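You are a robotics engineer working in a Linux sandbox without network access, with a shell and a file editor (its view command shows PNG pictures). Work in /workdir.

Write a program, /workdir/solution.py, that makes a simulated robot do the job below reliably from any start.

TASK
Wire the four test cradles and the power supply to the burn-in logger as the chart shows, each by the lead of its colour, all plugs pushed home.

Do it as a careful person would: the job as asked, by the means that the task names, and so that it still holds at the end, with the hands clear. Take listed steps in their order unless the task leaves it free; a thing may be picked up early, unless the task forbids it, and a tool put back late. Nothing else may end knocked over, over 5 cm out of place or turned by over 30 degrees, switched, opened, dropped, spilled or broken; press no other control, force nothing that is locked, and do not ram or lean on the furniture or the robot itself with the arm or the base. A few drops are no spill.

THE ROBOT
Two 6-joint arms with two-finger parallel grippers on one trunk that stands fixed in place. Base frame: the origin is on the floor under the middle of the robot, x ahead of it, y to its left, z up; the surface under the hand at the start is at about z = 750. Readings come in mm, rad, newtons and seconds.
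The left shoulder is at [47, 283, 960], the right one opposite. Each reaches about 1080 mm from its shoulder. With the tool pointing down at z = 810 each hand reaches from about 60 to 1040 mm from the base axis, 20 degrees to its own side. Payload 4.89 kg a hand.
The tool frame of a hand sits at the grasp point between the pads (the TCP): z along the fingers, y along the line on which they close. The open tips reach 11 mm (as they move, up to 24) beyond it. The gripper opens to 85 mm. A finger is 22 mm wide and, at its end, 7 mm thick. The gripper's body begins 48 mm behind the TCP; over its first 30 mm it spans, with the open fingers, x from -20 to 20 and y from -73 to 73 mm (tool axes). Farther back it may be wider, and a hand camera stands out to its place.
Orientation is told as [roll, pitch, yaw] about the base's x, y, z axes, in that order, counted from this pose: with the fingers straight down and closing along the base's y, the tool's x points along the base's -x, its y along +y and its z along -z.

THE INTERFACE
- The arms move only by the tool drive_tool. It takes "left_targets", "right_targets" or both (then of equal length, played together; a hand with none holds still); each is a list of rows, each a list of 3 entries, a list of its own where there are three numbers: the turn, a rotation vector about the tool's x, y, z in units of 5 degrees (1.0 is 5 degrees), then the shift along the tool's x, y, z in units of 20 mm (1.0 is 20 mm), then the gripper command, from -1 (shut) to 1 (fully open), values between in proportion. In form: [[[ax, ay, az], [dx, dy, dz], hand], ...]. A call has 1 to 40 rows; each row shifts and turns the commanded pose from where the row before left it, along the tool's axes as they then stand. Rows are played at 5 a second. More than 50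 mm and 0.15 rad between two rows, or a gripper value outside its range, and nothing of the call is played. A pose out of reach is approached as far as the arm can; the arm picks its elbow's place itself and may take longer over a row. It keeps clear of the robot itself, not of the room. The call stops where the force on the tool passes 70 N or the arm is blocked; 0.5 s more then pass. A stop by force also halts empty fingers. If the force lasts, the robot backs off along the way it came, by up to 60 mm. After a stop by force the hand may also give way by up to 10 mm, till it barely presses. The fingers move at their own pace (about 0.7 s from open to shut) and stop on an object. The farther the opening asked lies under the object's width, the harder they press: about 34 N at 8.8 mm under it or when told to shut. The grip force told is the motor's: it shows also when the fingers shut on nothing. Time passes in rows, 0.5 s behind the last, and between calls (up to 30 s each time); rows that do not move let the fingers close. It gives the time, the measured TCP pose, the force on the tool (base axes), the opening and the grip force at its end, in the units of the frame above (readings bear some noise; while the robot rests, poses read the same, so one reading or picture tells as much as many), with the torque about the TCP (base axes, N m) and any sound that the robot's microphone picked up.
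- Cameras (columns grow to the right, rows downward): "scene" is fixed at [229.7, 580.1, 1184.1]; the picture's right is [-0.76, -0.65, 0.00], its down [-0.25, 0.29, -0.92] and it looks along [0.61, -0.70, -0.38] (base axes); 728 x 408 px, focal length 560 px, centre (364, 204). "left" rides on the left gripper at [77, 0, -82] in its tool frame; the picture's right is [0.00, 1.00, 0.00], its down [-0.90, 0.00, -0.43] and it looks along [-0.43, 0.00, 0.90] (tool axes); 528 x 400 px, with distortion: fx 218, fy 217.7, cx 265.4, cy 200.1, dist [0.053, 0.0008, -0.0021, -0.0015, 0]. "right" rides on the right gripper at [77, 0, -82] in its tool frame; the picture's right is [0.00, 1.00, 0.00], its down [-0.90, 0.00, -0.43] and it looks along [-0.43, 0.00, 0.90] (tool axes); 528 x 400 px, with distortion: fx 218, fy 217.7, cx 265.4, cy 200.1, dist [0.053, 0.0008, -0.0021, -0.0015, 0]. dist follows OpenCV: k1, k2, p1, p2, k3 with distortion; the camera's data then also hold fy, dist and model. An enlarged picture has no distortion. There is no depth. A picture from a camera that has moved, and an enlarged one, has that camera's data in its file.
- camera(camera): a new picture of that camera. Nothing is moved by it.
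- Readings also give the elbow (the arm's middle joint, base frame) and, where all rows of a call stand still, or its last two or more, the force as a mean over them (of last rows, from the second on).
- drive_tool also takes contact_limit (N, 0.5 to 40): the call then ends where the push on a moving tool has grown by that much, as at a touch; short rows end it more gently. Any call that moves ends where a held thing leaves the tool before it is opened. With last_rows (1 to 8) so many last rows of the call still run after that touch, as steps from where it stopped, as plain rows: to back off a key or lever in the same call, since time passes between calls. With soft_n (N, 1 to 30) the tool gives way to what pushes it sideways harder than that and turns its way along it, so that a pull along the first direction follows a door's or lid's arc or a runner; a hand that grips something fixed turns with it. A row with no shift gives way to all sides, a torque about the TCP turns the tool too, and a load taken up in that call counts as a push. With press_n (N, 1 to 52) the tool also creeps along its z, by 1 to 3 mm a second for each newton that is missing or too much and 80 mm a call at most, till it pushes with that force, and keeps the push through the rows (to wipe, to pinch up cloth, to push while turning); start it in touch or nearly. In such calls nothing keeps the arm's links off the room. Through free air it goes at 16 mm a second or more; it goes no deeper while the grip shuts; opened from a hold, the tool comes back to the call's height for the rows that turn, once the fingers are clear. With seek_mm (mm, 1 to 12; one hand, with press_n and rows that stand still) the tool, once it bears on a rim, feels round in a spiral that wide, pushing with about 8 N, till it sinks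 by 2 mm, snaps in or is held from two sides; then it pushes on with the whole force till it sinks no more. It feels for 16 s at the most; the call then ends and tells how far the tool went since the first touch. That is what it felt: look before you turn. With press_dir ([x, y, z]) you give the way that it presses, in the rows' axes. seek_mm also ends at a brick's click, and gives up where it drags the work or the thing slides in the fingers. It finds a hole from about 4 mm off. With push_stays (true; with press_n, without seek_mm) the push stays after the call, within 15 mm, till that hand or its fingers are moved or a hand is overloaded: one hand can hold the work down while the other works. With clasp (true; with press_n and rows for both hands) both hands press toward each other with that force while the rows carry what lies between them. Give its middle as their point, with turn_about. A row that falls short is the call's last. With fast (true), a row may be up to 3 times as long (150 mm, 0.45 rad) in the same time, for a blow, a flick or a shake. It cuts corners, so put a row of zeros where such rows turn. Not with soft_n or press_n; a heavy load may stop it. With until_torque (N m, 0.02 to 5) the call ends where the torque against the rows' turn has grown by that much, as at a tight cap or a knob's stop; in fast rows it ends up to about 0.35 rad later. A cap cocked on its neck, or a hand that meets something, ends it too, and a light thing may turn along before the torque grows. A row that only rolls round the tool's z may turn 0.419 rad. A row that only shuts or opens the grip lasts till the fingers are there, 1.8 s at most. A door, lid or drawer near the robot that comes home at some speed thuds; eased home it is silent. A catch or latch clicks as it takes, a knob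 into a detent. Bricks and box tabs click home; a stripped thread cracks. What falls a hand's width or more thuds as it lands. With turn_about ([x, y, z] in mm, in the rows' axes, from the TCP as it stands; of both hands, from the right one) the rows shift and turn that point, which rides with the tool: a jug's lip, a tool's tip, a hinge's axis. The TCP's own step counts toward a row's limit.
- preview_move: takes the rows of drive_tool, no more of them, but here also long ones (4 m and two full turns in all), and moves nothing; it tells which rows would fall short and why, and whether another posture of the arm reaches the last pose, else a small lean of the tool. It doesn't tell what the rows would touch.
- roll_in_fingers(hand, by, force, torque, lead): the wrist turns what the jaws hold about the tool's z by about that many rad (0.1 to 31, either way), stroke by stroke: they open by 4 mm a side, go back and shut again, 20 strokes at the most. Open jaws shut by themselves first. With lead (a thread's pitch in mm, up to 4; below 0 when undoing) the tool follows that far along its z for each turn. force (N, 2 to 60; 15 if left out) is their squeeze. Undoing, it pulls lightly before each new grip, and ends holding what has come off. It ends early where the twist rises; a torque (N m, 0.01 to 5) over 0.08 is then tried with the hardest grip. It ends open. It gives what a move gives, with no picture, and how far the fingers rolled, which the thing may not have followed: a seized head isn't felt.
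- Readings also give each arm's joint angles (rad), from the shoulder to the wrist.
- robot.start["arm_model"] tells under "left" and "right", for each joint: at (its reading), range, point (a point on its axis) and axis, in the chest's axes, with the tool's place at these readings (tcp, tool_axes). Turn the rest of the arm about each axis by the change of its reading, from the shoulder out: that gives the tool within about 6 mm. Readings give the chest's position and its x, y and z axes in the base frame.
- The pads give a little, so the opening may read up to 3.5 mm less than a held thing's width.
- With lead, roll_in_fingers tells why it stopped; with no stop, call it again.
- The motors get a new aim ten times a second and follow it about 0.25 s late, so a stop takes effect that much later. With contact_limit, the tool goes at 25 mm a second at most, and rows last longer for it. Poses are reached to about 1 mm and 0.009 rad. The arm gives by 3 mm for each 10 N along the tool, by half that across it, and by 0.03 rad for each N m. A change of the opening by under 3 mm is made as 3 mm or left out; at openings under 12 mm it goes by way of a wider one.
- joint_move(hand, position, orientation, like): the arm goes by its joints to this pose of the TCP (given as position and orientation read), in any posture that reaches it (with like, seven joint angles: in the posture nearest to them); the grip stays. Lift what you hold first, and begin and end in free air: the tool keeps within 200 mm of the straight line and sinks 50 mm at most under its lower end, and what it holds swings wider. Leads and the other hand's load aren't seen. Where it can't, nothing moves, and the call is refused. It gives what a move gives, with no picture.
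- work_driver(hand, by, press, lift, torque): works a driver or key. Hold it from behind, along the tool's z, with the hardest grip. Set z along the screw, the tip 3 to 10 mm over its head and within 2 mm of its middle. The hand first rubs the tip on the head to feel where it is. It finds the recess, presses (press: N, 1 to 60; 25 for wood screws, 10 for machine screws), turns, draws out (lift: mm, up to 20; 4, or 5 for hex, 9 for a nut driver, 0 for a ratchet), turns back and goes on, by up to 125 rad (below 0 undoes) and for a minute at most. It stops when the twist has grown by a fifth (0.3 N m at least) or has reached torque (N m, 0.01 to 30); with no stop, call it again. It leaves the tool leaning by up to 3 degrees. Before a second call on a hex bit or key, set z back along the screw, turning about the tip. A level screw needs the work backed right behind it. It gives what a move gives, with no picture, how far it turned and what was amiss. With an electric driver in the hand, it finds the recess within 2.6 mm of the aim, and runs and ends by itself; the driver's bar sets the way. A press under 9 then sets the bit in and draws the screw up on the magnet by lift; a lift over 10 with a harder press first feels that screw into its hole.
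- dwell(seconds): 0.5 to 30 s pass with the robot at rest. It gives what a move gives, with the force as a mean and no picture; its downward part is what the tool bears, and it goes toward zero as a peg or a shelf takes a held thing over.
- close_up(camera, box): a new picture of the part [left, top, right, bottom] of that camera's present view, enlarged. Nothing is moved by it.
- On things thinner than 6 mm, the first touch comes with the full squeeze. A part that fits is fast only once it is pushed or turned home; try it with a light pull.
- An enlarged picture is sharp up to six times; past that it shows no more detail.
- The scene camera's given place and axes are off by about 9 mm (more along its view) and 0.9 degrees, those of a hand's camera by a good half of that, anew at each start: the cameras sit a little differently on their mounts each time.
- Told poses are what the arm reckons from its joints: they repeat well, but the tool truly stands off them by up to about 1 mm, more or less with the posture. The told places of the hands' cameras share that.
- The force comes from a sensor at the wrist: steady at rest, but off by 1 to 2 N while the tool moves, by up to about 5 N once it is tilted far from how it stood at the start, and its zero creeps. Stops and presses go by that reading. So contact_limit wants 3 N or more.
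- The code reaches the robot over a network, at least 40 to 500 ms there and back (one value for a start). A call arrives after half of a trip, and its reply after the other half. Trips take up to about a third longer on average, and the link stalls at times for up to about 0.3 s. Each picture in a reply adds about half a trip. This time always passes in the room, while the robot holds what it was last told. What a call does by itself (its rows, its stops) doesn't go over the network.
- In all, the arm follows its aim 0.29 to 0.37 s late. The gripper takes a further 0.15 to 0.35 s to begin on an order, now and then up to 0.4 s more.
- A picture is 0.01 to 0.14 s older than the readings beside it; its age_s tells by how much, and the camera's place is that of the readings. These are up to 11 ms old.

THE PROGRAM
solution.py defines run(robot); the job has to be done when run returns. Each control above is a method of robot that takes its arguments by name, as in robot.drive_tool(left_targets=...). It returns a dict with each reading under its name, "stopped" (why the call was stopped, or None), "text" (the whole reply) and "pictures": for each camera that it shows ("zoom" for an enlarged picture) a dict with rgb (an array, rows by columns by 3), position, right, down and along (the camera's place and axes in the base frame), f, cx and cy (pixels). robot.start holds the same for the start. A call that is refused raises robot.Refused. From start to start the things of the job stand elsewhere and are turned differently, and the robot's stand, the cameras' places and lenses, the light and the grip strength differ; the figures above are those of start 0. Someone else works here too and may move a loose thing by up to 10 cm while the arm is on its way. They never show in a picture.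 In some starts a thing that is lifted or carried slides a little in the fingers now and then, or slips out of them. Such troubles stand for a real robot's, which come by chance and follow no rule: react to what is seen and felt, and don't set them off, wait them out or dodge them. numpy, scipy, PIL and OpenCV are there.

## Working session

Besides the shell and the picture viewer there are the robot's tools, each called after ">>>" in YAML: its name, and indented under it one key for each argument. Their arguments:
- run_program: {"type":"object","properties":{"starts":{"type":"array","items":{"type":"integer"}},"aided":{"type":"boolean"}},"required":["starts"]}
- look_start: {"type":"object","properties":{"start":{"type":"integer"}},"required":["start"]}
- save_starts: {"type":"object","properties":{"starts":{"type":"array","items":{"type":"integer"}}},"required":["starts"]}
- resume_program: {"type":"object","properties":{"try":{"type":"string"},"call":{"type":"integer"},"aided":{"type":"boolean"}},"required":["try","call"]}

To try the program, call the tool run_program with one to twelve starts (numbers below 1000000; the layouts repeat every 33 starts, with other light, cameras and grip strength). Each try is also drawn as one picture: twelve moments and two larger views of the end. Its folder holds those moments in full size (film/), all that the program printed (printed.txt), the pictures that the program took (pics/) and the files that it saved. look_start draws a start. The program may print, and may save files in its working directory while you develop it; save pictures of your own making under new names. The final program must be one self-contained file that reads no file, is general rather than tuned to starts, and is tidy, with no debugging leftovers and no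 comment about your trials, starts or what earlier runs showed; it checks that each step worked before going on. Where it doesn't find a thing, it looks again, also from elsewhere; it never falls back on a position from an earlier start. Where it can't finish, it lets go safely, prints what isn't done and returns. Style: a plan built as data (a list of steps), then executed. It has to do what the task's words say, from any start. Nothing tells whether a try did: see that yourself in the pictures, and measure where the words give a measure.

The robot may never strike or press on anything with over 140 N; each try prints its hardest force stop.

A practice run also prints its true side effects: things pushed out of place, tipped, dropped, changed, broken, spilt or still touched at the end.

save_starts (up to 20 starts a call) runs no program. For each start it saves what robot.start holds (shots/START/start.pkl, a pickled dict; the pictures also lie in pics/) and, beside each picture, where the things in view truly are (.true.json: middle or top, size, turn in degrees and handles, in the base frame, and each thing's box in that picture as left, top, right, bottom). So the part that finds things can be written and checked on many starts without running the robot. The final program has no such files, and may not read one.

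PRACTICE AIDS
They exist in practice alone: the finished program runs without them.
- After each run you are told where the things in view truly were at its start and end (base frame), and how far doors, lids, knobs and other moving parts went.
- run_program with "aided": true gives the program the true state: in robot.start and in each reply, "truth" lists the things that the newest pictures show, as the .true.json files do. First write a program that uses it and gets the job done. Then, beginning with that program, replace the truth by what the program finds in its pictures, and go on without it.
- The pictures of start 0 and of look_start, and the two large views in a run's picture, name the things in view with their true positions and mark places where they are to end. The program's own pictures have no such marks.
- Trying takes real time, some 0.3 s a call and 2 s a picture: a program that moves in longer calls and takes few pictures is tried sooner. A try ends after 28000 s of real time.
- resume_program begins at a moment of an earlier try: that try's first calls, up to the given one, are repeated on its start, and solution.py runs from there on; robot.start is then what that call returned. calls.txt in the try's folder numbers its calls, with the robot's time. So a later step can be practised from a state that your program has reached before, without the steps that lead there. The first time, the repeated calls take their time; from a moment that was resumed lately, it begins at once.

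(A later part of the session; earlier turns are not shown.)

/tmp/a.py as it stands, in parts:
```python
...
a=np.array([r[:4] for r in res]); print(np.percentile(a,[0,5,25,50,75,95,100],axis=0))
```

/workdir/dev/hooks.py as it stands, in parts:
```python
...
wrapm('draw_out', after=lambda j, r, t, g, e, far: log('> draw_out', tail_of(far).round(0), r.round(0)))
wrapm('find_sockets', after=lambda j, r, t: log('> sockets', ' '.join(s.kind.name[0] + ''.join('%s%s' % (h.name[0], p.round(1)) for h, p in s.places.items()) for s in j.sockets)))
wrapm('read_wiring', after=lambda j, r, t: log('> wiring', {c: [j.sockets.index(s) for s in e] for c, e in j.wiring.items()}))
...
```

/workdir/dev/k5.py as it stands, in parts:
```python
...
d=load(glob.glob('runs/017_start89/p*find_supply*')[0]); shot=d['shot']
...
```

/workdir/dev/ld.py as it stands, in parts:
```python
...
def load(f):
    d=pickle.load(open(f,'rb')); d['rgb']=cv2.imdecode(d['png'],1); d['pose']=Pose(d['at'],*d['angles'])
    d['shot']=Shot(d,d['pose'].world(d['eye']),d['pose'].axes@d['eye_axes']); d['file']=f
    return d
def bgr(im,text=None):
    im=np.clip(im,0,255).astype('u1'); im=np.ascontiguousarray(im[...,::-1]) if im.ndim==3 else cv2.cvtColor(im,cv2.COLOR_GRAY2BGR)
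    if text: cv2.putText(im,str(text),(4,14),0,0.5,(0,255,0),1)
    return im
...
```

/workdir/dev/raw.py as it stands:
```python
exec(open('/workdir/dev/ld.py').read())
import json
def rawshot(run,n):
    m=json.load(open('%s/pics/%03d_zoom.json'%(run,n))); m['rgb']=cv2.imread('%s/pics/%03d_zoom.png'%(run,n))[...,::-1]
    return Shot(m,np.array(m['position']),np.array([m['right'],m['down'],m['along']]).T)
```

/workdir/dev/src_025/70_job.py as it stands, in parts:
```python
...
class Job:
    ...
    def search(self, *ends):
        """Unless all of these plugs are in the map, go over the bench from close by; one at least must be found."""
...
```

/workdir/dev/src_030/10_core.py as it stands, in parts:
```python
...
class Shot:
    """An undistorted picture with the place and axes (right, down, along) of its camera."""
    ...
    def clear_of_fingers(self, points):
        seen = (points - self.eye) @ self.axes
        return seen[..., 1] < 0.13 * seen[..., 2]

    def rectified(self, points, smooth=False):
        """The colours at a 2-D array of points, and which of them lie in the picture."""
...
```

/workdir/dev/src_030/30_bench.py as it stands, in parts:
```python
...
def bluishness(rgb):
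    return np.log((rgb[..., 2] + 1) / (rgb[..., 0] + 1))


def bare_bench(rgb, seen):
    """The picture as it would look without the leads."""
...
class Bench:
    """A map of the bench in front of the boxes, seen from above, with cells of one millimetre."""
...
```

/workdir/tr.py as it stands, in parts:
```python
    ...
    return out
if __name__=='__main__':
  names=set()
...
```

```bash
cd /workdir; cp /tmp/a.py dev/sun.py; cat > /tmp/b.py <<'E'
exec(open('/workdir/dev/raw.py').read())
run='runs/030_start519'
ims=[]
for n,c in ((101,None),(100,None),(64,None),(65,None)):
    s=rawshot(run,n); b=Bench(855,25)
    P=np.dstack([b.cells,np.full(b.top.shape,754.5)])
    rgb,seen=s.rectified(P,True); seen&=s.clear_of_fingers(P)
    part=tuple(slice(i.min(),i.max()+1) for i in np.nonzero(seen)); rgb,seen=rgb[part],seen[part]
    bg=bare_bench(rgb,seen); ratio=np.log(rgb+8)-np.log(bg+8); light=ratio.mean(2); neu=bluishness(bg)-bluishness(rgb)
    dark=gaussian_filter(np.where(seen&(rgb[...,0]<1.3*rgb[...,2])&(rgb[...,2]<1.6*rgb[...,0]),light,0),3); r,c=np.unravel_index(dark.argmin(),dark.shape)
    print(n,'bg',bg[r,c],'plug',rgb[r,c])
    print(' light',light[r-14:r+15:1,c].round(2)); print(' neut ',neu[r-14:r+15:1,c].round(2))
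    ims.append(cv2.resize(bgr(rgb[max(r-25,0):r+25,max(c-35,0):c+35]*1.4),(420,300),interpolation=cv2.INTER_CUBIC))
cv2.imwrite('v/a.png',np.vstack([np.hstack(ims[:2]),np.hstack(ims[2:])]))
E
python /tmp/b.py
```

```text
101 bg [155. 149. 147.] plug [57.2  53.51 55.25]
 light [-0.04 -0.19 -0.39 -0.44 -0.5  -0.55 -0.61 -0.65 -0.72 -0.86 -0.97 -0.82 -0.87 -0.9  -0.92 -0.92 -0.92 -0.94 -0.92 -0.95 -0.83 -0.3  -0.12 -0.1  -0.07 -0.05 -0.04 -0.03
 -0.02]
 neut  [-0.01 -0.08 -0.16 -0.23 -0.28 -0.28 -0.28 -0.26 -0.18 -0.1  -0.1  -0.09 -0.06 -0.02 -0.02 -0.02 -0.   -0.01 -0.03 -0.01  0.06  0.06  0.06  0.06  0.03  0.01 -0.   -0.01
 -0.01]
100 bg [159. 167. 180.] plug [60.47 60.95 66.67]
 light [-0.04 -0.04 -0.06 -0.11 -0.21 -0.29 -0.34 -0.41 -0.65 -0.73 -0.7  -0.94 -0.95 -0.92 -0.92 -0.92 -0.9  -0.94 -1.02 -0.78 -0.41 -0.34 -0.26 -0.19 -0.12 -0.07 -0.02 -0.
  0.01]
 neut  [-0.   -0.   -0.02 -0.03 -0.07 -0.13 -0.16 -0.17 -0.09 -0.06  0.    0.03  0.03  0.02  0.03  0.05  0.04  0.06  0.09  0.15  0.18  0.18  0.16  0.12  0.1   0.09  0.08  0.07
  0.07]
64 bg [175. 179. 184.] plug [63.92 63.06 66.41]
 light [-0.01 -0.01 -0.03 -0.06 -0.13 -0.26 -0.4  -0.41 -0.6  -0.9  -0.75 -0.96 -0.97 -0.95 -0.95 -0.92 -0.92 -0.91 -0.94 -0.8  -0.25 -0.17 -0.1  -0.    0.08  0.15  0.19  0.21
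  0.24]
 neut  [ 0.02  0.01  0.   -0.   -0.03 -0.1  -0.18 -0.21 -0.18 -0.13 -0.05  0.01  0.02  0.01  0.01  0.02 -0.    0.    0.1   0.23  0.2   0.21  0.18  0.15  0.15  0.14  0.15  0.16
  0.18]
65 bg [63. 70. 79.] plug [29.69 29.79 32.4 ]
 light [-0.01  0.02  0.02  0.01 -0.03 -0.08 -0.11 -0.16 -0.26 -0.49 -0.74 -0.64 -0.56 -0.59 -0.71 -0.77 -0.71 -0.62 -0.56 -0.45 -0.34 -0.28 -0.21 -0.14 -0.08 -0.04 -0.01 -0.01
 -0.01]
 neut  [ 0.01  0.01 -0.    0.01 -0.   -0.01 -0.01 -0.02  0.    0.03  0.05  0.1   0.12  0.16  0.14  0.14  0.11  0.09  0.09  0.09  0.07  0.03  0.05  0.04  0.03  0.02  0.02  0.02
 -0.01]
```

View /workdir/v/a.png

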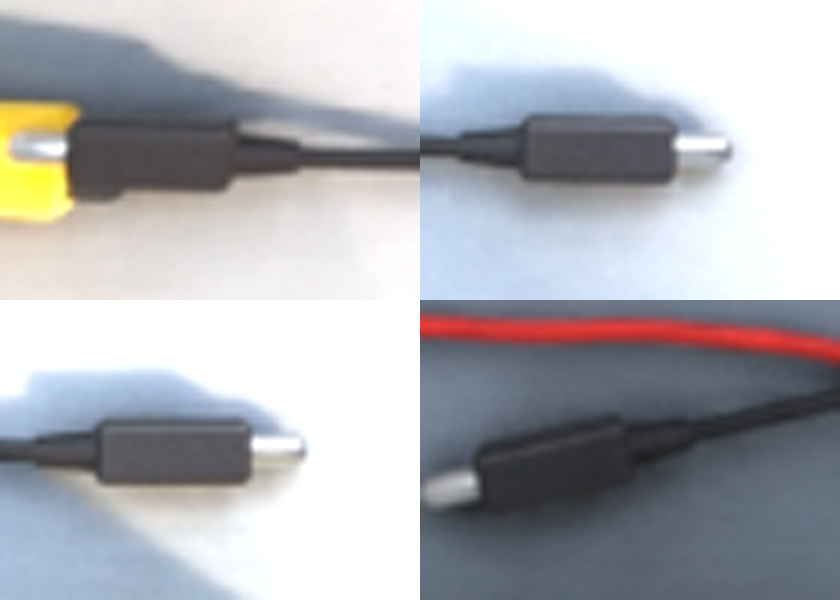

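```bash
cd /workdir; ls dev *.py *.sh; for r in $(ls runs | cut -d_ -f1 | sort -u); do echo -n "$r:$(ls -d runs/${r}_* | wc -l):$(ls runs/${r}_*/*.pk 2>/dev/null | wc -l) "; done; echo; ls runs/030_start519; ls runs/025_start252 | head -20; nproc; df -h . | tail -1
```

```text
blk.sh
lg.sh
mk.sh
montage.py
pk.py
sm.py
solution.py
tr.py

dev:
base.py
bw.pk
c1.py
c2.py
c3.py
c4.py
c5.pkl
c5.py
c6.py
c7.py
d1.py
depth.py
depth2.py
drop.py
e1.py
e2.py
e3.py
e4.py
e5.py
e6.py
e7.py
e8.py
edge.py
extent.py
f1.py
f2.py
fake.py
fcal.pkl
g1.py
g2.py
h1.py
h2.py
hooks.py
k1.py
k2.py
k3.py
k4.py
k5.py
k6.py
k7.py
k8.py
l1.py
layouts.pk
ld.py
mv.py
only_survey.py
ov.py
press.py
raw.py
s1.py
s2.py
s3.py
s4.py
s5.py
s6.py
src_015
src_019
src_021
src_023
src_025
src_026
src_027
src_030
sun.py
t1.py
t2.py
u1.py
v1.py
vf.py
003:1:0 004:1:0 005:1:0 006:1:0 007:3:0 008:1:0 009:1:0 010:1:0 011:12:276 012:2:90 013:12:1046 014:12:242 015:12:796 016:12:194 017:11:183 018:3:461 019:12:1589 020:1:0 021:12:1244 022:12:1216 023:12:1849 024:7:724 025:6:4525 026:6:1613 027:12:0 028:2:199 029:6:614 030:12:0 
calls.txt
film
film.png
pics
printed.txt
solution.py
calls.txt
film
film.png
log.txt
m027_survey.png
m030_grip.png
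m049_survey.png
m055_grip.png
m074_survey.png
m077_grip.png
m096_survey.png
m099_grip.png
m1020_survey.png
m1043_survey.png
m1066_survey.png
m1089_survey.png
m1112_survey.png
m1135_survey.png
m1158_survey.png
m1161_grip.png
2
/dev/vda        252G   12G   70G  15% /
```

>>> save_starts:
  starts: [640,641,642,643,644,645,646,647,648,649,650,651,652,653,654,655,656,657,658,659]

```text
shots/640: start.pkl, pics/000_scene.true.json, pics/000_right.true.json, pics/000_left.true.json
shots/641: start.pkl, pics/000_scene.true.json, pics/000_right.true.json, pics/000_left.true.json
shots/642: start.pkl, pics/000_scene.true.json, pics/000_right.true.json, pics/000_left.true.json
shots/643: start.pkl, pics/000_scene.true.json, pics/000_right.true.json, pics/000_left.true.json
shots/644: start.pkl, pics/000_scene.true.json, pics/000_right.true.json, pics/000_left.true.json
shots/645: start.pkl, pics/000_scene.true.json, pics/000_right.true.json, pics/000_left.true.json
shots/646: start.pkl, pics/000_scene.true.json, pics/000_right.true.json, pics/000_left.true.json
shots/647: start.pkl, pics/000_scene.true.json, pics/000_right.true.json, pics/000_left.true.json
shots/648: start.pkl, pics/000_scene.true.json, pics/000_right.true.json, pics/000_left.true.json
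shots/649: start.pkl, pics/000_scene.true.json, pics/000_right.true.json, pics/000_left.true.json
shots/650: start.pkl, pics/000_scene.true.json, pics/000_right.true.json, pics/000_left.true.json
shots/651: start.pkl, pics/000_scene.true.json, pics/000_right.true.json, pics/000_left.true.json
shots/652: start.pkl, pics/000_scene.true.json, pics/000_right.true.json, pics/000_left.true.json
shots/653: start.pkl, pics/000_scene.true.json, pics/000_right.true.json, pics/000_left.true.json
shots/654: start.pkl, pics/000_scene.true.json, pics/000_right.true.json, pics/000_left.true.json
shots/655: start.pkl, pics/000_scene.true.json, pics/000_right.true.json, pics/000_left.true.json
shots/656: start.pkl, pics/000_scene.true.json, pics/000_right.true.json, pics/000_left.true.json
shots/657: start.pkl, pics/000_scene.true.json, pics/000_right.true.json, pics/000_left.true.json
shots/658: start.pkl, pics/000_scene.true.json, pics/000_right.true.json, pics/000_left.true.json
shots/659: start.pkl, pics/000_scene.true.json, pics/000_right.true.json, pics/000_left.true.json
```

>>> save_starts:
  starts: [660,661,662,663,664,665,666,667,668,669,670,671,672,673,674,675,676,677,678,679]

```text
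shots/660: start.pkl, pics/000_scene.true.json, pics/000_right.true.json, pics/000_left.true.json
shots/661: start.pkl, pics/000_scene.true.json, pics/000_right.true.json, pics/000_left.true.json
shots/662: start.pkl, pics/000_scene.true.json, pics/000_right.true.json, pics/000_left.true.json
shots/663: start.pkl, pics/000_scene.true.json, pics/000_right.true.json, pics/000_left.true.json
shots/664: start.pkl, pics/000_scene.true.json, pics/000_right.true.json, pics/000_left.true.json
shots/665: start.pkl, pics/000_scene.true.json, pics/000_right.true.json, pics/000_left.true.json
shots/666: start.pkl, pics/000_scene.true.json, pics/000_right.true.json, pics/000_left.true.json
shots/667: start.pkl, pics/000_scene.true.json, pics/000_right.true.json, pics/000_left.true.json
shots/668: start.pkl, pics/000_scene.true.json, pics/000_right.true.json, pics/000_left.true.json
shots/669: start.pkl, pics/000_scene.true.json, pics/000_right.true.json, pics/000_left.true.json
shots/670: start.pkl, pics/000_scene.true.json, pics/000_right.true.json, pics/000_left.true.json
shots/671: start.pkl, pics/000_scene.true.json, pics/000_right.true.json, pics/000_left.true.json
shots/672: start.pkl, pics/000_scene.true.json, pics/000_right.true.json, pics/000_left.true.json
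shots/673: start.pkl, pics/000_scene.true.json, pics/000_right.true.json, pics/000_left.true.json
shots/674: start.pkl, pics/000_scene.true.json, pics/000_right.true.json, pics/000_left.true.json
shots/675: start.pkl, pics/000_scene.true.json, pics/000_right.true.json, pics/000_left.true.json
shots/676: start.pkl, pics/000_scene.true.json, pics/000_right.true.json, pics/000_left.true.json
shots/677: start.pkl, pics/000_scene.true.json, pics/000_right.true.json, pics/000_left.true.json
shots/678: start.pkl, pics/000_scene.true.json, pics/000_right.true.json, pics/000_left.true.json
shots/679: start.pkl, pics/000_scene.true.json, pics/000_right.true.json, pics/000_left.true.json
```

>>> save_starts:
  starts: [680,681,682,683,684,685,686,687,688,689,690,691,692,693,694,695,696,697,698,699]

```text
shots/680: start.pkl, pics/000_scene.true.json, pics/000_right.true.json, pics/000_left.true.json
shots/681: start.pkl, pics/000_scene.true.json, pics/000_right.true.json, pics/000_left.true.json
shots/682: start.pkl, pics/000_scene.true.json, pics/000_right.true.json, pics/000_left.true.json
shots/683: start.pkl, pics/000_scene.true.json, pics/000_right.true.json, pics/000_left.true.json
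shots/684: start.pkl, pics/000_scene.true.json, pics/000_right.true.json, pics/000_left.true.json
shots/685: start.pkl, pics/000_scene.true.json, pics/000_right.true.json, pics/000_left.true.json
shots/686: start.pkl, pics/000_scene.true.json, pics/000_right.true.json, pics/000_left.true.json
shots/687: start.pkl, pics/000_scene.true.json, pics/000_right.true.json, pics/000_left.true.json
shots/688: start.pkl, pics/000_scene.true.json, pics/000_right.true.json, pics/000_left.true.json
shots/689: start.pkl, pics/000_scene.true.json, pics/000_right.true.json, pics/000_left.true.json
shots/690: start.pkl, pics/000_scene.true.json, pics/000_right.true.json, pics/000_left.true.json
shots/691: start.pkl, pics/000_scene.true.json, pics/000_right.true.json, pics/000_left.true.json
shots/692: start.pkl, pics/000_scene.true.json, pics/000_right.true.json, pics/000_left.true.json
shots/693: start.pkl, pics/000_scene.true.json, pics/000_right.true.json, pics/000_left.true.json
shots/694: start.pkl, pics/000_scene.true.json, pics/000_right.true.json, pics/000_left.true.json
shots/695: start.pkl, pics/000_scene.true.json, pics/000_right.true.json, pics/000_left.true.json
shots/696: start.pkl, pics/000_scene.true.json, pics/000_right.true.json, pics/000_left.true.json
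shots/697: start.pkl, pics/000_scene.true.json, pics/000_right.true.json, pics/000_left.true.json
shots/698: start.pkl, pics/000_scene.true.json, pics/000_right.true.json, pics/000_left.true.json
shots/699: start.pkl, pics/000_scene.true.json, pics/000_right.true.json, pics/000_left.true.json
```

```bash
cd /workdir; python dev/sun.py | cut -c1-70; cat dev/only_survey.py; head -c 1500 dev/e8.py; echo; python - <<'E'
import pickle
L=pickle.load(open('/workdir/dev/layouts.pk','rb')); print(type(L), len(L)); k=list(L)[0] if isinstance(L,dict) else 0; print(str(L[k])[:800])
E
```

```text
267
0.46 0.40 cast 0.31 bright 98 196 runs/019_start196/pics/000_left.png
0.27 0.42 cast 0.12 bright 107 658 shots/658/pics/000_left.png
0.26 0.70 cast 0.14 bright 140 519 runs/030_start519/pics/000_left.png
0.26 0.37 cast 0.15 bright 126 517 runs/030_start517/pics/000_left.png
0.25 0.45 cast 0.31 bright 102 70 runs/016_start70/pics/000_left.png
0.24 0.29 cast 0.15 bright 91 225 runs/022_start225/pics/000_left.png
0.24 0.54 cast 0.10 bright 102 603 shots/603/pics/000_left.png
0.24 0.27 cast 0.19 bright 114 240 runs/023_start240/pics/000_left.png
0.23 0.43 cast 0.13 bright 103 277 runs/024_start277/pics/000_left.png
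0.23 0.37 cast 0.21 bright 130 504 runs/027_start504/pics/000_left.png
0.22 0.38 cast 0.25 bright 104 201 runs/021_start201/pics/000_left.png
0.22 0.29 cast 0.09 bright 114 91 runs/017_start91/pics/000_left.png
0.21 0.25 cast 0.20 bright 108 682 shots/682/pics/000_left.png
0.21 0.41 cast 0.09 bright 121 237 runs/023_start237/pics/000_left.png
0.21 0.34 cast 0.18 bright 125 619 shots/619/pics/000_left.png
0.21 0.26 cast 0.14 bright 100 42 runs/014_start42/pics/000_left.png
0.20 0.44 cast 0.20 bright 152 665 shots/665/pics/000_left.png
0.20 0.25 cast 0.20 bright 109 691 shots/691/pics/000_left.png
0.20 0.51 cast 0.21 bright 128 26 shots/26/pics/000_left.png
0.20 0.26 cast 0.28 bright 99 22 shots/22/pics/000_left.png
0.19 0.48 cast 0.24 bright 100 245 runs/026_start245/pics/000_left.png
0.19 0.43 cast 0.17 bright 130 223 runs/022_start223/pics/000_left.png
0.19 0.26 cast 0.18 bright 88 97 runs/017_start97/pics/000_left.png
0.19 0.47 cast 0.10 bright 97 228 runs/022_start228/pics/000_left.png
0.19 0.43 cast 0.25 bright 98 79 runs/016_start79/pics/000_left.png
[[  0.02   0.11   0.06  85.67]
 [  0.05   0.2    0.09  90.02]
 [  0.09   0.26   0.14  99.08]
 [  0.12   0.32   0.19 108.5 ]
 [  0.15   0.41   0.23 118.  ]
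 [  0.21   0.57   0.29 129.62]
 [  0.46   0.76   0.34 152.17]]
def _run(robot):
    job = Job(Rig(robot))
    calibrate_cameras(job.rig)
    job.find_sockets()
    plan = [Step(colour, socket) for colour, ends in job.read_wiring().items() for socket in ends]
    job.survey(plan)
    print(len(job.plugs), 'plugs')
def tipto(tip,R,g=20): return np.array(tip)-R[:,2]*24.1
def run(robot):
    b = Bot(robot); t0=time.time()
    b.go('left',[600,130,900],att(90),gap=20)
    b.go('right',[600,-130,960],att(90,-50))
    b.zoom('right',[100,60,430,310],'a0')
    b.go('left',[600,130,900],att(0),gap=20)
    b.zoom('right',[100,60,430,310],'a1')
    b.go('left',[600,400,950],att(0))
    h='right'
    b.go(h,[700,-360,900],att(-90),gap=20)
    for roll in (0,15,30):
        R=Rot.from_euler('y',-roll,degrees=True).as_matrix()@att(-90)
        z=751.5+17*math.sin(math.radians(roll))
        b.go(h,tipto([775,-360,z],R),R)
        b.go(h,tipto([850,-360,z],R),R,step=4,contact_limit=3)
        p,Q=b.pose(h); log('## roll',roll,'tip',p+Q[:,2]*24.1)
        b.go(h,tipto([775,-360,z+5],R),R)
    log('## t',time.time()-t0,b.last['clock'])
    b.go(h,[760,-300,850],att(0,-10),gap=0)
    R=att(0,-10)
    b.go(h,tipto([826,-144,775],R),R)
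    b.zoom(h,BOX,'b0')
    b.go(h,tipto([826,-144,752],R),R,step=1.5,contact_limit=3)
    nudge(b,h,[0,0,-1.5])
    b.zoom(h,BOX,'b1')
    nudge(b,h,[-15,0,0],n=6)
    b.zoom(h,BOX,'b2')
    nudge(b,h,[0,0,40])
    b.zoom(h,[150,120,380,300],'b3')
    log('## t',time.time()-t0,b.last['clock'])
    b.go(h,[600,-400,950],att(0))
    h='left'
    R=Rot.from_euler('y',-22,degrees=True).as_matrix()@att(91)
    b.go(h,tipto([790,299,800],R),R,gap=20)
    b.go(h,tipto([809,299,757],R),R,step=10)
    b.zoom(h,BOX,'c0')
    b.go(h,gap=0,hold=5)
    b.zoom(h,BOX,'c1')
    R=att(90);
<class 'dict'> 32
({'red': array([[  71.82913969, -320.05018054],
       [  71.94915961, -316.80828033],
       [  72.06917952, -313.56638012],
       [  72.18919944, -310.32447991],
       [  72.30921935, -307.0825797 ],
       [  72.42923927, -303.8406795 ],
       [  72.54925918, -300.59877929],
       [  72.6692791 , -297.35687908],
       [  72.78929901, -294.11497887],
       [  72.90931893, -290.87307866],
       [  73.02933884, -287.63117845],
       [  73.14935875, -284.38927824],
       [  73.22670198, -282.66289984],
       [  73.30465948, -280.49617238],
       [  73.38007692, -277.98278162],
       [  73.45826542, -275.23741867],
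       [  73.54789015, -272.36043909],
       [  73.65172096, -269.42017339],
       [  73.76211624, -266.45371826],
       [  73.86627758, -263.47723546],
       [  7
```

```bash
cd /workdir; python - <<'E'
import cv2,numpy as np
fs=['runs/019_start196','shots/658','runs/030_start519','shots/603','shots/665','runs/030_start517','shots/619','shots/682','shots/26']
ims=[]
for f in fs:
    im=cv2.imread(f+'/pics/000_left.png')[::-1,::-1][120:400]; im=cv2.resize(im,(420,222)); cv2.putText(im,f[-3:],(4,16),0,0.6,(0,255,0),2); ims.append(im)
cv2.imwrite('v/a.png',np.vstack([np.hstack(ims[k:k+3]) for k in (0,3,6)]))
E
```

```text
(no output)
```

View /workdir/v/a.png

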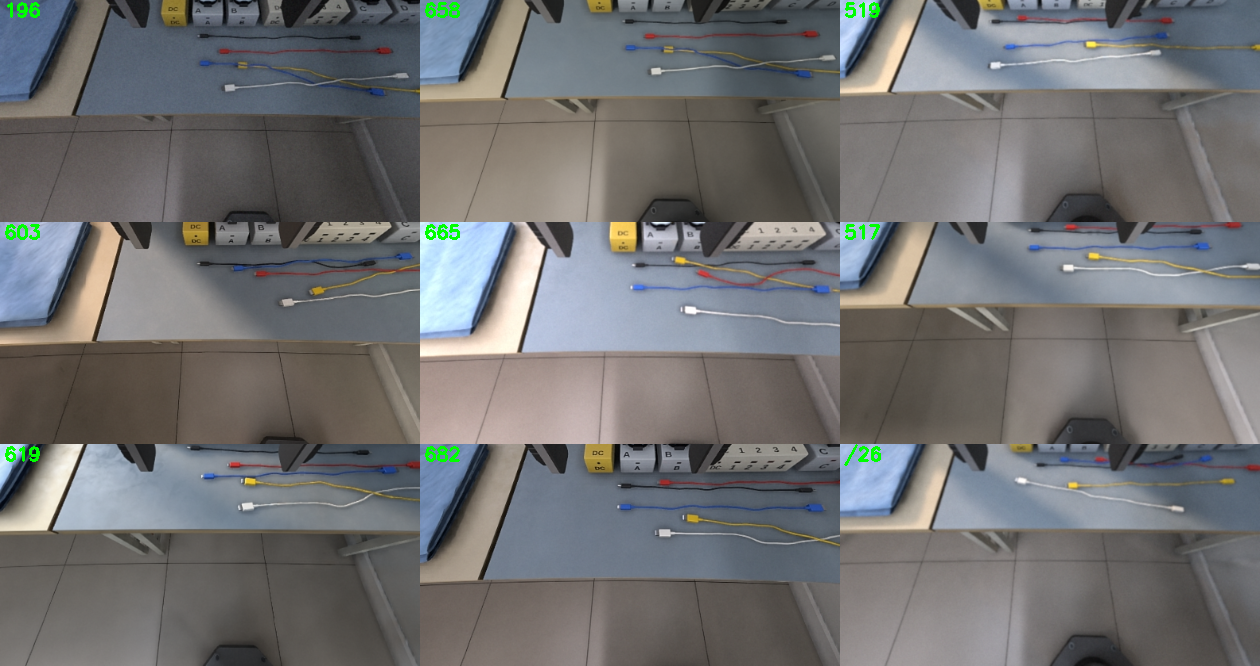

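```bash
cd /workdir; python - <<'E'
import json
t=json.load(open('shots/26/pics/000_scene.true.json'))
print(type(t), t.keys() if isinstance(t,dict) else len(t))
for x in (t if isinstance(t,list) else t['things']): print(str(x)[:230])
E
grep -n "close\|> survey" runs/023_start240/log.txt | head -8 | cut -c1-330; ls runs/023_start240 | grep pk | head -30 | tr '\n' ' '; grep -c . runs/023_start240/log.txt; python - <<'E'
import pickle,glob
for r in ('011','013','015','019','021','023','024','025','028','029'):
    f=sorted(glob.glob('/workdir/runs/%s_*/*.pk'%r))[-1]; d=pickle.load(open(f,'rb')); print(r,f[-35:],d.get('truth') is not None, [k for k in d if k not in ('png',)][9:])
E
```

```text
<class 'dict'> dict_keys(['time_s', 'things'])
{'name': 'black lead', 'centre': [799.0, 25.0, 754.0], 'corners': [[821.0, -173.0, 754.0], [821.0, -173.0, 754.0], [799.0, 226.0, 754.0], [799.0, 226.0, 754.0]], 'top_z': 759.0, 'box': [330, 186, 403, 304]}
{'name': 'round black plug', 'centre': [799.0, 246.0, 754.0], 'size': [11.0, 9.0, 46.0], 'yaw': 0.0, 'tilt': 90, 'foot_top_z': [750.0, 759.0], 'box': [318, 303, 331, 321]}
{'name': 'round black plug', 'centre': [827.0, -193.0, 754.0], 'size': [11.0, 9.0, 46.0], 'yaw': -163.0, 'tilt': 90, 'foot_top_z': [750.0, 759.0], 'box': [401, 175, 407, 187]}
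{'name': 'red lead', 'centre': [798.0, -164.0, 753.0], 'corners': [[782.0, -364.0, 755.0], [817.0, 35.0, 756.0], [817.0, 35.0, 756.0], [782.0, -364.0, 755.0]], 'top_z': 756.0, 'box': [366, 148, 446, 240]}
{'name': 'narrow red plug', 'centre': [820.0, 54.0, 755.0], 'size': [13.0, 9.0, 42.0], 'yaw': -8.0, 'tilt': 88, 'foot_top_z': [750.0, 760.0], 'box': [354, 239, 367, 253]}
{'name': 'wide red plug', 'centre': [780.0, -384.0, 754.0], 'size': [17.0, 9.0, 45.0], 'yaw': 175.0, 'tilt': 90, 'foot_top_z': [750.0, 759.0], 'box': [445, 139, 455, 149]}
{'name': 'blue lead', 'centre': [804.0, -51.0, 754.0], 'corners': [[812.0, -249.0, 755.0], [819.0, 149.0, 754.0], [819.0, 149.0, 754.0], [812.0, -249.0, 755.0]], 'top_z': 756.0, 'box': [341, 170, 419, 275]}
{'name': 'narrow blue plug', 'centre': [820.0, 168.0, 754.0], 'size': [13.0, 9.0, 42.0], 'yaw': -4.0, 'tilt': 90, 'foot_top_z': [750.0, 759.0], 'box': [328, 274, 342, 289]}
{'name': 'wide blue plug', 'centre': [818.0, -268.0, 755.0], 'size': [17.0, 9.0, 45.0], 'yaw': -163.0, 'tilt': 89, 'foot_top_z': [750.0, 760.0], 'box': [416, 159, 423, 170]}
{'name': 'yellow lead', 'centre': [726.0, -75.0, 752.0], 'corners': [[732.0, -276.0, 754.0], [732.0, -276.0, 754.0], [721.0, 126.0, 754.0], [721.0, 126.0, 754.0]], 'top_z': 754.0, 'box': [386, 173, 451, 284]}
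{'name': 'wide yellow plug', 'centre': [720.0, 147.0, 754.0], 'size': [17.0, 9.0, 45.0], 'yaw': 2.0, 'tilt': 90, 'foot_top_z': [750.0, 759.0], 'box': [374, 283, 387, 301]}
{'name': 'narrow yellow plug', 'centre': [732.0, -295.0, 754.0], 'size': [13.0, 9.0, 42.0], 'yaw': -178.0, 'tilt': 90, 'foot_top_z': [750.0, 759.0]}
{'name': 'white lead', 'centre': [689.0, 84.0, 752.0], 'corners': [[647.0, -112.0, 754.0], [732.0, 281.0, 754.0], [732.0, 281.0, 754.0], [647.0, -112.0, 754.0]], 'top_z': 754.0, 'box': [345, 224, 459, 338]}
{'name': 'wide white plug', 'centre': [736.0, 301.0, 754.0], 'size': [17.0, 9.0, 45.0], 'yaw': -12.0, 'tilt': 90, 'foot_top_z': [750.0, 759.0], 'box': [328, 337, 346, 355]}
{'name': 'narrow white plug', 'centre': [643.0, -131.0, 754.0], 'size': [13.0, 9.0, 42.0], 'yaw': 168.0, 'tilt': 90, 'foot_top_z': [750.0, 759.0], 'box': [458, 214, 466, 225]}
{'name': 'scroll wheel', 'centre': [920.0, -255.0, 830.0], 'moves': 'turns', 'axis': [0.0, -1.0, 0.0], 'pivot': [920.0, -255.0, 830.0], 'now': -0.0, 'shut_open': [0.0, 360.0]}
40:> survey (1.9s) w-red(765,-222,-87|0.89) n-red(753,246,91|0.91) w-yellow(699,113,106|0.85) n-yellow(827,-338,-74|0.84) w-blue(806,-160,-85|0.88) n-blue(769,306,94|0.88) w-white(669,193,97|0.93) n-white(724,-273,-83|0.96) r-black(786,399,89|0.86) r-black(786,-66,-80|0.76) seated 0 
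45:  pic p029_look_closely_l
46:  pic p030_look_closely_r
47:> close n-blue(771,306,94|0.91)
48:> close w-blue(807,-160,-84|0.93)
85:> survey (1.4s) w-red(765,-223,-87|0.89) n-red(753,246,91|0.91) w-yellow(699,112,105|0.85) n-yellow(828,-338,-74|0.84) w-blue(616,118,-89|0.91) n-blue(614,586,90|0.89) w-white(669,193,97|0.93) n-white(724,-273,-83|0.95) r-black(786,399,88|0.84) r-black(786,-67,-80|0.85) seated 0 
89:  pic p052_look_closely_l
90:  pic p053_look_closely_r
p003_calibrate_cameras_l.pk p004_calibrate_cameras_r.pk p007_calibrate_cameras_l.pk p008_calibrate_cameras_r.pk p010_find_supply_l.pk p012_find_sockets_l.pk p013_find_sockets_r.pk p015_find_sockets_l.pk p016_find_sockets_r.pk p018_find_sockets_l.pk p019_find_sockets_r.pk p022_read_wiring_l.pk p024_survey_l.pk p025_survey_l.pk p026_survey_r.pk p027_survey_r.pk p029_look_closely_l.pk p030_look_closely_r.pk p047_survey_l.pk p048_survey_l.pk p049_survey_r.pk p050_survey_r.pk p052_look_closely_l.pk p053_look_closely_r.pk p070_survey_l.pk p071_survey_l.pk p072_survey_r.pk p073_survey_r.pk p075_look_closely_l.pk p076_look_closely_r.pk 846
011 6/p043_close_round-black-plugR_r.pk True ['truth']
013 r/runs/013_start65/p274_survey_r.pk True ['truth', 'colour', 'kind', 'socket', 'face', 'hold']
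015 r/runs/015_start65/p298_survey_r.pk True ['truth', 'colour', 'kind', 'socket', 'face', 'hold']
019 /runs/019_start196/p368_survey_r.pk True ['truth', 'colour', 'kind', 'socket', 'face']
021 /runs/021_start224/p583_survey_r.pk True ['truth', 'colour', 'kind', 'socket', 'face']
023 /runs/023_start257/p768_survey_r.pk True ['truth', 'colour', 'kind', 'socket', 'face']
024 /runs/024_start422/p416_survey_r.pk True ['truth', 'colour', 'kind', 'socket', 'face']
025 025_start275/p994_look_closely_r.pk True ['truth', 'colour', 'kind', 'socket', 'face']
028 /runs/028_start239/p387_survey_r.pk True ['truth', 'colour', 'kind', 'socket', 'face']
029 /runs/029_start502/p386_survey_r.pk True ['truth', 'colour', 'kind', 'socket', 'face', 'hold']
```

```bash
cd /workdir; grep -n -B12 -m2 "held up" runs/025_start252/log.txt | cut -c1-420; cat runs/030_start516/printed.txt | uniq -c; grep -n "^===\|^!!!\|^> make_plan" runs/025_start252/log.txt | cut -c1-150 | head -60
```

```text
893-  #528 1103.8 r 6 [799.3, -372.7, 1036.5] [-0.4  0.   0.5] F [-0.6, -0.9, -0.2] gap 85.2 0.0   
894-  pic p529_survey_l
895-  pic p530_survey_l
896-  pic p531_survey_r
897-  pic p532_survey_r
898-> survey (1.1s) w-red(763,-657,-131|0.81) n-red(823,-252,80|0.87) w-blue(836,66,-38|0.83) n-white(694,-144,43|0.89) w-white(712,-573,-63|0.64) r-black(762,-82,-89|0.85) r-black(760,386,90|0.86) seated 0 
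899-> make_plan red>L190 blue>L236 white>R190 yellow>R236 | 
900-=== #532 t=1104 real=1503 step red lay y=153 depth 190
901-  #533 1109.8 l 10 [802.8, -223.5, 921.3] [  0.  -25.2   0.3] F [-0.5, -0.1, -1.8] gap 85.2 0.0   ['left hand out of reach, approached as far as the arm can: row 9 (row 9: joint 3 at its end (1 is at the shoulder); short by 6.0 mm and 0.0 rad)']
902-  #533 1109.8 r 10 [815.5, -617.9, 906.0] [-0.1  0.2  0. ] F [-0.3, -0.2, 0.8] gap 85.2 0.0   ['left hand out of reach, approached as far as the arm can: row 9 (row 9: joint 3 at its end (1 is at the shoulder); short by 6.0 mm and 0.0 rad)']
903-  #534 1113.2 l 6 [786.5, -253.6, 907.7] [ -0.3 -28.    0. ] F [-0.1, 0.2, -1.0] gap 85.2 0.0   ['left hand out of reach, approached as far as the arm can: row 6 (row 6: joint 3 at its end (1 is at the shoulder); short by 21.0 mm and 0.0 rad)']
904-  #534 1113.2 r 6 [816.5, -645.5, 890.8] [ 0.1 -0.2  0. ] F [-0.9, -0.5, -0.1] gap 85.2 0.1   ['left hand out of reach, approached as far as the arm can: row 6 (row 6: joint 3 at its end (1 is at the shoulder); short by 21.0 mm and 0.0 rad)']
905:!!! do: an arm was held up on its way
--
907-  #535 1116.1 r 9 [799.0, -373.6, 1036.3] [-0.2  0.3  0. ] F [-0.7, -0.8, -0.4] gap 84.8 0.1   
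908-  pic p536_survey_l
909-  pic p537_survey_l
910-  pic p538_survey_r
911-  pic p539_survey_r
912-> survey (1.2s) w-red(762,-656,-132|0.81) n-red(823,-252,80|0.87) w-blue(837,66,-38|0.83) n-white(695,-143,43|0.90) w-white(710,-574,-65|0.65 EDGE) r-black(764,-82,-90|0.83) r-black(762,386,90|0.90) seated 0 
913-> make_plan red>L190 blue>L236 white>R190 yellow>R236 | 
914-=== #539 t=1116 real=1514 step red lay y=153 depth 190
915-  #540 1122.4 l 10 [802.1, -223.4, 921.5] [  0.1 -25.   -0.1] F [-0.4, -0.1, -0.2] gap 85.2 0.2   ['left hand out of reach, approached as far as the arm can: row 9 (row 9: joint 3 at its end (1 is at the shoulder); short by 6.0 mm and 0.0 rad)']
916-  #540 1122.4 r 10 [814.4, -618.3, 905.9] [0.  0.3 0. ] F [-1.2, -0.2, 0.3] gap 85.2 0.1   ['left hand out of reach, approached as far as the arm can: row 9 (row 9: joint 3 at its end (1 is at the shoulder); short by 6.0 mm and 0.0 rad)']
917-  #541 1124.8 l 6 [786.8, -253.0, 907.0] [ -0.2 -28.1   0.1] F [-1.0, -0.4, -1.6] gap 85.2 0.0   ['left hand out of reach, approached as far as the arm can: row 6 (row 6: joint 3 at its end (1 is at the shoulder); short by 21.0 mm and 0.0 rad)']
918-  #541 1124.8 r 6 [816.0, -644.4, 890.9] [0.3 0.1 0. ] F [-1.2, -0.5, -0.3] gap 84.8 0.1   ['left hand out of reach, approached as far as the arm can: row 6 (row 6: joint 3 at its end (1 is at the shoulder); short by 21.0 mm and 0.0 rad)']
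919:!!! do: an arm was held up on its way
      8 setback with the red lead: an arm was held up on its way
70:> make_plan red>L190 yellow>R236 white>R190 black>L140 blue>L236 | red/black 2.0 yellow/white 2.3
71:=== #49 t=83 real=100 step red lay y=153 depth 190
111:> make_plan yellow>R236 white>R190 black>L140 red>L190 blue>L236 | yellow/white 2.3
112:=== #74 t=148 real=205 step yellow lay y=-351 depth 236
154:=== #96 t=196 real=273 step white lay y=-351 depth 190
196:=== #118 t=253 real=349 step black lay y=153 depth 140
240:=== #141 t=310 real=434 step red lay y=153 depth 190
280:> make_plan red>L190 blue>L236 | 
281:=== #166 t=380 real=524 step red lay y=153 depth 190
321:> make_plan red>L190 blue>L236 | 
322:=== #191 t=444 real=616 step red lay y=153 depth 190
362:> make_plan blue>L236 red>L190 | 
363:=== #216 t=509 real=710 step blue lay y=153 depth 236
418:> make_plan white>R190 blue>L236 yellow>R236 red>L190 | 
419:=== #254 t=594 real=850 step white lay y=-351 depth 190
450:!!! do: the plug was held back
468:=== #279 t=644 real=928 step blue lay y=153 depth 236
523:> make_plan blue>L236 yellow>R236 red>L190 | 
524:=== #317 t=729 real=1042 step blue lay y=153 depth 236
579:> make_plan white>R190 blue>L236 yellow>R236 red>L190 | 
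580:=== #355 t=828 real=1230 step white lay y=-351 depth 190
596:!!! do: the fingers caught more than the plug
610:> make_plan white>R190 blue>L236 yellow>R236 red>L190 | 
611:=== #370 t=853 real=1258 step white lay y=-351 depth 190
628:!!! do: the fingers caught more than the plug
642:> make_plan blue>L236 white>R190 yellow>R236 red>L190 | 
643:=== #386 t=880 real=1286 step blue lay y=153 depth 236
662:!!! do: the plug is not where it was
670:> make_plan white>R190 yellow>R236 red>L190 blue>L236 | 
671:=== #403 t=908 real=1312 step white lay y=-351 depth 190
687:!!! do: the fingers caught more than the plug
701:> make_plan white>R190 yellow>R236 red>L190 blue>L236 | 
702:=== #418 t=933 real=1337 step white lay y=-351 depth 190
718:!!! do: the fingers caught more than the plug
732:> make_plan white>R190 yellow>R236 red>L190 blue>L236 | 
733:=== #433 t=958 real=1361 step white lay y=-351 depth 190
749:!!! do: the fingers caught more than the plug
763:> make_plan white>R190 yellow>R236 red>L190 blue>L236 | 
764:=== #448 t=984 real=1385 step white lay y=-351 depth 190
780:!!! do: the fingers caught more than the plug
794:> make_plan yellow>R140 red>L190 blue>L236 white>R236 | 
795:=== #463 t=1012 real=1411 step yellow lay y=-351 depth 140
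821:!!! do: a plug was not found
829:> make_plan yellow>R140 red>L190 blue>L236 white>R236 | 
830:=== #486 t=1044 real=1445 step yellow lay y=-351 depth 140
856:!!! do: a plug was not found
864:> make_plan yellow>R140 red>L190 blue>L236 white>R236 | 
865:=== #509 t=1073 real=1475 step yellow lay y=-351 depth 140
891:!!! do: a plug was not found
899:> make_plan red>L190 blue>L236 white>R190 yellow>R236 | 
900:=== #532 t=1104 real=1503 step red lay y=153 depth 190
905:!!! do: an arm was held up on its way
913:> make_plan red>L190 blue>L236 white>R190 yellow>R236 | 
914:=== #539 t=1116 real=1514 step red lay y=153 depth 190
919:!!! do: an arm was held up on its way
927:> make_plan red>L190 blue>L236 white>R190 yellow>R236 | 
928:=== #546 t=1129 real=1525 step red lay y=153 depth 190
933:!!! do: an arm was held up on its way
941:> make_plan red>L190 blue>L236 white>R190 yellow>R236 | 
942:=== #553 t=1142 real=1537 step red lay y=153 depth 190
```

```bash
cd /workdir; cat > dev/sun.py <<'E'
exec(open('/workdir/dev/raw.py').read())
import re
LAY={}
for k in range(33):
    for cam in ('scene','left','right'):
        for t in json.load(open('shots/%d/pics/000_%s.true.json'%(k,cam)))['things']:
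            if t['name']=='scroll wheel': LAY.setdefault(k,[]).append(t['centre'])
def layout(n):
    for f in glob.glob('runs/*_start*/log.txt'):
        k=int(f.split('start')[1].split('/')[0])
        if k%33==n%33:
            for l in open(f):
                if l.startswith('> sockets'):
                    P=np.array([[float(v) for v in m.split()] for m in re.findall(r'\[([^\]]*)\]',l)])
                    if len(P)>=10: return np.round(P[:,0].mean()),np.round((P[0,1]+P[-1,1])/2)
if os.path.exists('dev/fm.pk'): FM=pickle.load(open('dev/fm.pk','rb'))
else: FM={k:layout(k) for k in range(33)}; pickle.dump(FM,open('dev/fm.pk','wb'))
if __name__=='__main__':
  fs={}
  for f in glob.glob('runs/*/pics/000_left.png')+glob.glob('shots/*/pics/*left.png'):
    n=int(re.search(r'start(\d+)|shots/(\d+)',f).group(0).replace('start','').replace('shots/',''))
    fs[n]=f
  res=[]
  for n,f in fs.items():
    if FM[n%33] is None: continue
    face,mid=FM[n%33]; v=[]
    for g in (f,f.replace('left','right')):
        m=json.load(open(g.replace('.png','.json'))); im=cv2.imread(g)[...,::-1].astype('f4')
        m['rgb']=im; s=Shot(m,np.array(m['position']),np.array([m['right'],m['down'],m['along']]).T)
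        P=np.dstack([np.indices((105,470)).transpose(1,2,0)*2.+[face-245,mid-470],np.full((105,470),750.)])
        rgb,seen=s.rectified(P); seen&=s.clear_of_fingers(P); seen&=abs(P[...,1]-s.eye[1])<300
        bg=cv2.medianBlur(rgb.astype('u1'),25).astype('f4')
        c=bluishness(bg)[seen]; l=np.log(bg.mean(2)+1)[seen]
        v.append((np.percentile(c,97)-np.percentile(c,3),np.percentile(l,97)-np.percentile(l,3),np.median(c),np.exp(np.median(l))))
    v=np.array(v); res.append((v[:,0].max(),v[:,1].max(),v[:,2].mean(),v[:,3].mean(),n,n%33))
  res.sort(key=lambda r:-r[0]-r[1]/3)
  for r in res[:16]: print('%.2f %.2f cast %.2f bright %.0f %d (%d)'%r)
  a=np.array([r[:4] for r in res]); print(np.percentile(a,[0,5,25,50,75,95,100],axis=0))
  for k,s in ((2,1),(2,-1),(3,1),(3,-1)): print(k,s,[(r[4],round(r[k],2)) for r in sorted(res,key=lambda r:s*r[k])[:6]])
E
python dev/sun.py
```

```text
0.29 0.72 cast 0.14 bright 139 519 (24)
0.29 0.65 cast 0.08 bright 107 603 (9)
0.33 0.43 cast 0.13 bright 119 2 (2)
0.26 0.52 cast 0.21 bright 137 504 (9)
0.19 0.73 cast 0.08 bright 122 640 (13)
0.27 0.47 cast 0.13 bright 103 42 (9)
0.24 0.56 cast 0.13 bright 104 277 (13)
0.24 0.53 cast 0.25 bright 108 201 (3)
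0.24 0.51 cast 0.20 bright 154 665 (5)
0.28 0.38 cast 0.20 bright 120 240 (9)
0.18 0.64 cast 0.15 bright 105 34 (1)
0.21 0.57 cast 0.21 bright 127 26 (26)
0.13 0.76 cast 0.19 bright 123 604 (10)
0.19 0.58 cast 0.09 bright 127 699 (6)
0.15 0.68 cast 0.14 bright 118 611 (17)
0.19 0.57 cast 0.25 bright 100 79 (13)
[[  0.02   0.12   0.06  87.67]
 [  0.05   0.24   0.09  91.67]
 [  0.1    0.33   0.14 100.42]
 [  0.12   0.4    0.19 109.17]
 [  0.15   0.5    0.23 119.17]
 [  0.2    0.64   0.3  130.15]
 [  0.33   0.76   0.34 153.5 ]]
2 1 [(9, np.float32(0.06)), (689, np.float32(0.07)), (35, np.float32(0.07)), (677, np.float32(0.07)), (640, np.float32(0.08)), (94, np.float32(0.08))]
2 -1 [(642, np.float32(0.34)), (620, np.float32(0.32)), (502, np.float32(0.32)), (196, np.float32(0.31)), (422, np.float32(0.31)), (652, np.float32(0.31))]
3 1 [(227, np.float32(87.67)), (90, np.float32(88.33)), (75, np.float32(89.17)), (602, np.float32(89.33)), (65, np.float32(90.0)), (671, np.float32(90.33))]
3 -1 [(665, np.float32(153.5)), (519, np.float32(139.33)), (504, np.float32(136.5)), (101, np.float32(135.67)), (7, np.float32(135.0)), (11, np.float32(134.17))]
```

```bash
cd /workdir; sed -n 1,362p runs/025_start252/log.txt | grep "^===\|^!!!\|^> \(make_plan\|survey\|spot\|grip\|draw\|uncross\|close\)" | cut -c1-330; python - <<'E'
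import cv2,glob,numpy as np
fs=sorted(glob.glob('/workdir/runs/025_start252/m*_survey.png'),key=lambda f:int(f.split('/m')[1].split('_')[0]))[:8]
ims=[]
for f in fs:
    im=cv2.resize(cv2.imread(f),None,fx=0.6,fy=0.6,interpolation=cv2.INTER_AREA); cv2.putText(im,f.split('/')[-1],(4,170),0,0.5,(0,255,0),1); ims.append(im)
cv2.imwrite('/workdir/v/a.png',np.vstack([np.hstack(ims[k:k+2]) for k in range(0,8,2)]))
E
```

```text
> survey (2.0s) w-red(801,-454,-98|0.89) n-red(875,8,78|0.86) w-yellow(757,-6,104|0.85) n-yellow(726,-461,-92|0.86) w-blue(801,-385,-72|0.89) n-blue(662,61,108|0.92) w-white(838,196,74|0.90) n-white(711,-245,-127|0.82) r-black(858,-349,-90|0.82) r-black(849,115,88|0.89) seated 0 
> close n-blue(664,62,107|0.92)
> grip left shift w13 open22.0 [669.6  42.4 776.3] [  0. -15. 107.] h0 cost 8.0
> survey (1.2s) w-red(801,-454,-98|0.89) n-red(875,8,78|0.86) w-yellow(757,-6,104|0.85) n-yellow(726,-461,-92|0.85) w-blue(793,-364,-72|0.89) w-white(838,196,74|0.89) n-white(710,-245,-124|0.81) r-black(858,-349,-90|0.78) r-black(849,115,88|0.84) seated 0 
> make_plan red>L190 yellow>R236 white>R190 black>L140 blue>L236 | red/black 2.0 yellow/white 2.3
=== #49 t=83 real=100 step red lay y=153 depth 190
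> close n-red(876,8,78|0.89)
> close w-red(801,-455,-99|0.93)
> close w-red(801,-454,-98|0.93)
> grip right shift w17 open26.0 [ 804.4 -433.6  776.3] [  0. -15. -98.] h0 cost 8.0
> draw_out [870. -26.] [ 814. -187.]
> spot (0.1s) red cost 85 [ 819. -591.  776.] [  0. -15. -89.] anchor [ 814. -187.] span 415
> survey (1.2s) w-red(819,-612,-88|0.87) n-red(839,-146,80|0.87) w-yellow(756,-6,104|0.85) n-yellow(727,-461,-90|0.85) w-blue(793,-364,-72|0.89) w-white(838,196,74|0.89) n-white(710,-246,-124|0.80) r-black(858,-350,-90|0.81) r-black(849,116,88|0.87) seated 0 
> make_plan yellow>R236 white>R190 black>L140 red>L190 blue>L236 | yellow/white 2.3
=== #74 t=148 real=205 step yellow lay y=-351 depth 236
> close w-yellow(758,-6,104|0.94)
> close n-yellow(727,-461,-91|0.89)
> grip left shift w17 open26.0 [762.8 -26.1 776.3] [  0. -15. 104.] h0 cost 8.7
> grip right shift w13 open22.0 [ 727.4 -440.2  776.3] [  0. -15. -91.] h0 cost 8.0
> survey (1.2s) w-red(818,-612,-88|0.87) n-red(840,-146,80|0.87) w-yellow(665,-115,91|0.73) n-yellow(666,-584,-91|0.88) w-blue(793,-364,-72|0.89) w-white(838,196,74|0.89) n-white(711,-246,-125|0.81) r-black(849,115,88|0.87) r-black(858,-350,-90|0.82) seated 0 
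=== #96 t=196 real=273 step white lay y=-351 depth 190
> close w-white(839,195,74|0.95)
> close n-white(712,-247,-125|0.97)
> grip left shift w17 open26.0 [833.6 174.7 776.3] [  0. -15.  74.] h0 cost 8.0
> grip right shift w13 open22.0 [ 716.3 -240.   776.3] [  0. -15.  55.] h0 cost 8.5
> survey (1.3s) w-red(818,-612,-88|0.87) n-red(840,-146,79|0.88) w-yellow(665,-116,92|0.72) n-yellow(666,-584,-91|0.87) w-blue(793,-364,-72|0.89) w-white(712,-114,91|0.78) n-white(712,-585,-93|0.95) r-black(858,-350,-90|0.82) r-black(849,115,88|0.87) seated 0 
=== #118 t=253 real=349 step black lay y=153 depth 140
> close r-black(851,116,88|0.92)
> close r-black(858,-351,-92|0.92)
> grip left shift w11 open20.0 [848.7  95.  776.3] [  0. -15.  87.] h0 cost 8.5
> grip right shift w11 open20.0 [ 854.8 -336.4  775.9] [  6.   0. -92.] h0 cost 12.7
> survey (1.6s) w-red(818,-612,-88|0.87) n-red(839,-146,80|0.87) w-yellow(665,-115,91|0.74) n-yellow(666,-584,-91|0.87) w-blue(793,-364,-72|0.89) w-white(712,-114,90|0.79) n-white(712,-586,-93|0.94) r-black(762,-82,-90|0.83) r-black(762,386,90|0.88) seated 0 
=== #141 t=310 real=434 step red lay y=153 depth 190
> close n-red(840,-146,80|0.89)
> close w-red(819,-612,-88|0.93)
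> close w-red(820,-612,-88|0.93)
> grip right shift w17 open26.0 [ 818.9 -588.4  776.6] [  0. -22. -88.] h0 cost 8.9
> draw_out [ 834. -181.] [ 816. -227.]
> spot (0.2s) red cost 61 [ 819. -624.  777.] [  0. -22. -90.] anchor [ 816. -227.] span 415
> survey (1.8s) w-red(818,-648,-88|0.86) n-red(827,-181,83|0.88) w-yellow(665,-116,90|0.75) n-yellow(666,-585,-91|0.86) w-blue(792,-364,-72|0.89) w-white(711,-114,92|0.80) n-white(712,-586,-92|0.92) r-black(762,-81,-90|0.83) r-black(761,387,90|0.87) seated 0 
> make_plan red>L190 blue>L236 | 
=== #166 t=380 real=524 step red lay y=153 depth 190
> close n-red(828,-182,83|0.89)
> close w-red(819,-647,-88|0.93)
> close w-red(819,-648,-88|0.94)
> grip right shift w17 open26.0 [ 818.4 -630.1  775.5] [  0.  -8. -88.] h0 cost 8.9
> draw_out [ 824. -216.] [ 823. -266.]
> spot (0.2s) red cost 89 [ 795. -630.  776.] [  0.  -8. -94.] anchor [ 823. -266.] span 415
> survey (1.2s) w-red(790,-654,-110|0.84) n-red(827,-214,78|0.88) w-yellow(666,-116,92|0.75) n-yellow(668,-585,-90|0.87) w-blue(794,-364,-72|0.90) w-white(713,-113,90|0.83) n-white(714,-586,-92|0.94) r-black(762,-81,-90|0.81) r-black(762,386,90|0.87) seated 0 
> make_plan red>L190 blue>L236 | 
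=== #191 t=444 real=616 step red lay y=153 depth 190
> close n-red(827,-213,78|0.89)
> close w-red(789,-654,-112|0.94)
> close w-red(789,-654,-112|0.95)
> grip right shift w17 open26.0 [ 794.5 -640.1  774.2] [   0.    0. -112.] h0 cost 9.9
> draw_out [ 820. -248.] [ 816. -297.]
> spot (0.2s) red cost 113 [ 771. -634.  774.] [  0.   0. -98.] anchor [ 816. -297.] span 415
> survey (1.7s) w-red(762,-657,-132|0.80) n-red(823,-253,80|0.87) w-yellow(665,-116,92|0.73) n-yellow(667,-584,-90|0.87) w-blue(793,-364,-72|0.89) w-white(712,-114,92|0.81) n-white(713,-586,-92|0.93) r-black(762,-81,-90|0.85) r-black(762,387,90|0.87) seated 0 
> make_plan blue>L236 red>L190 | 
```

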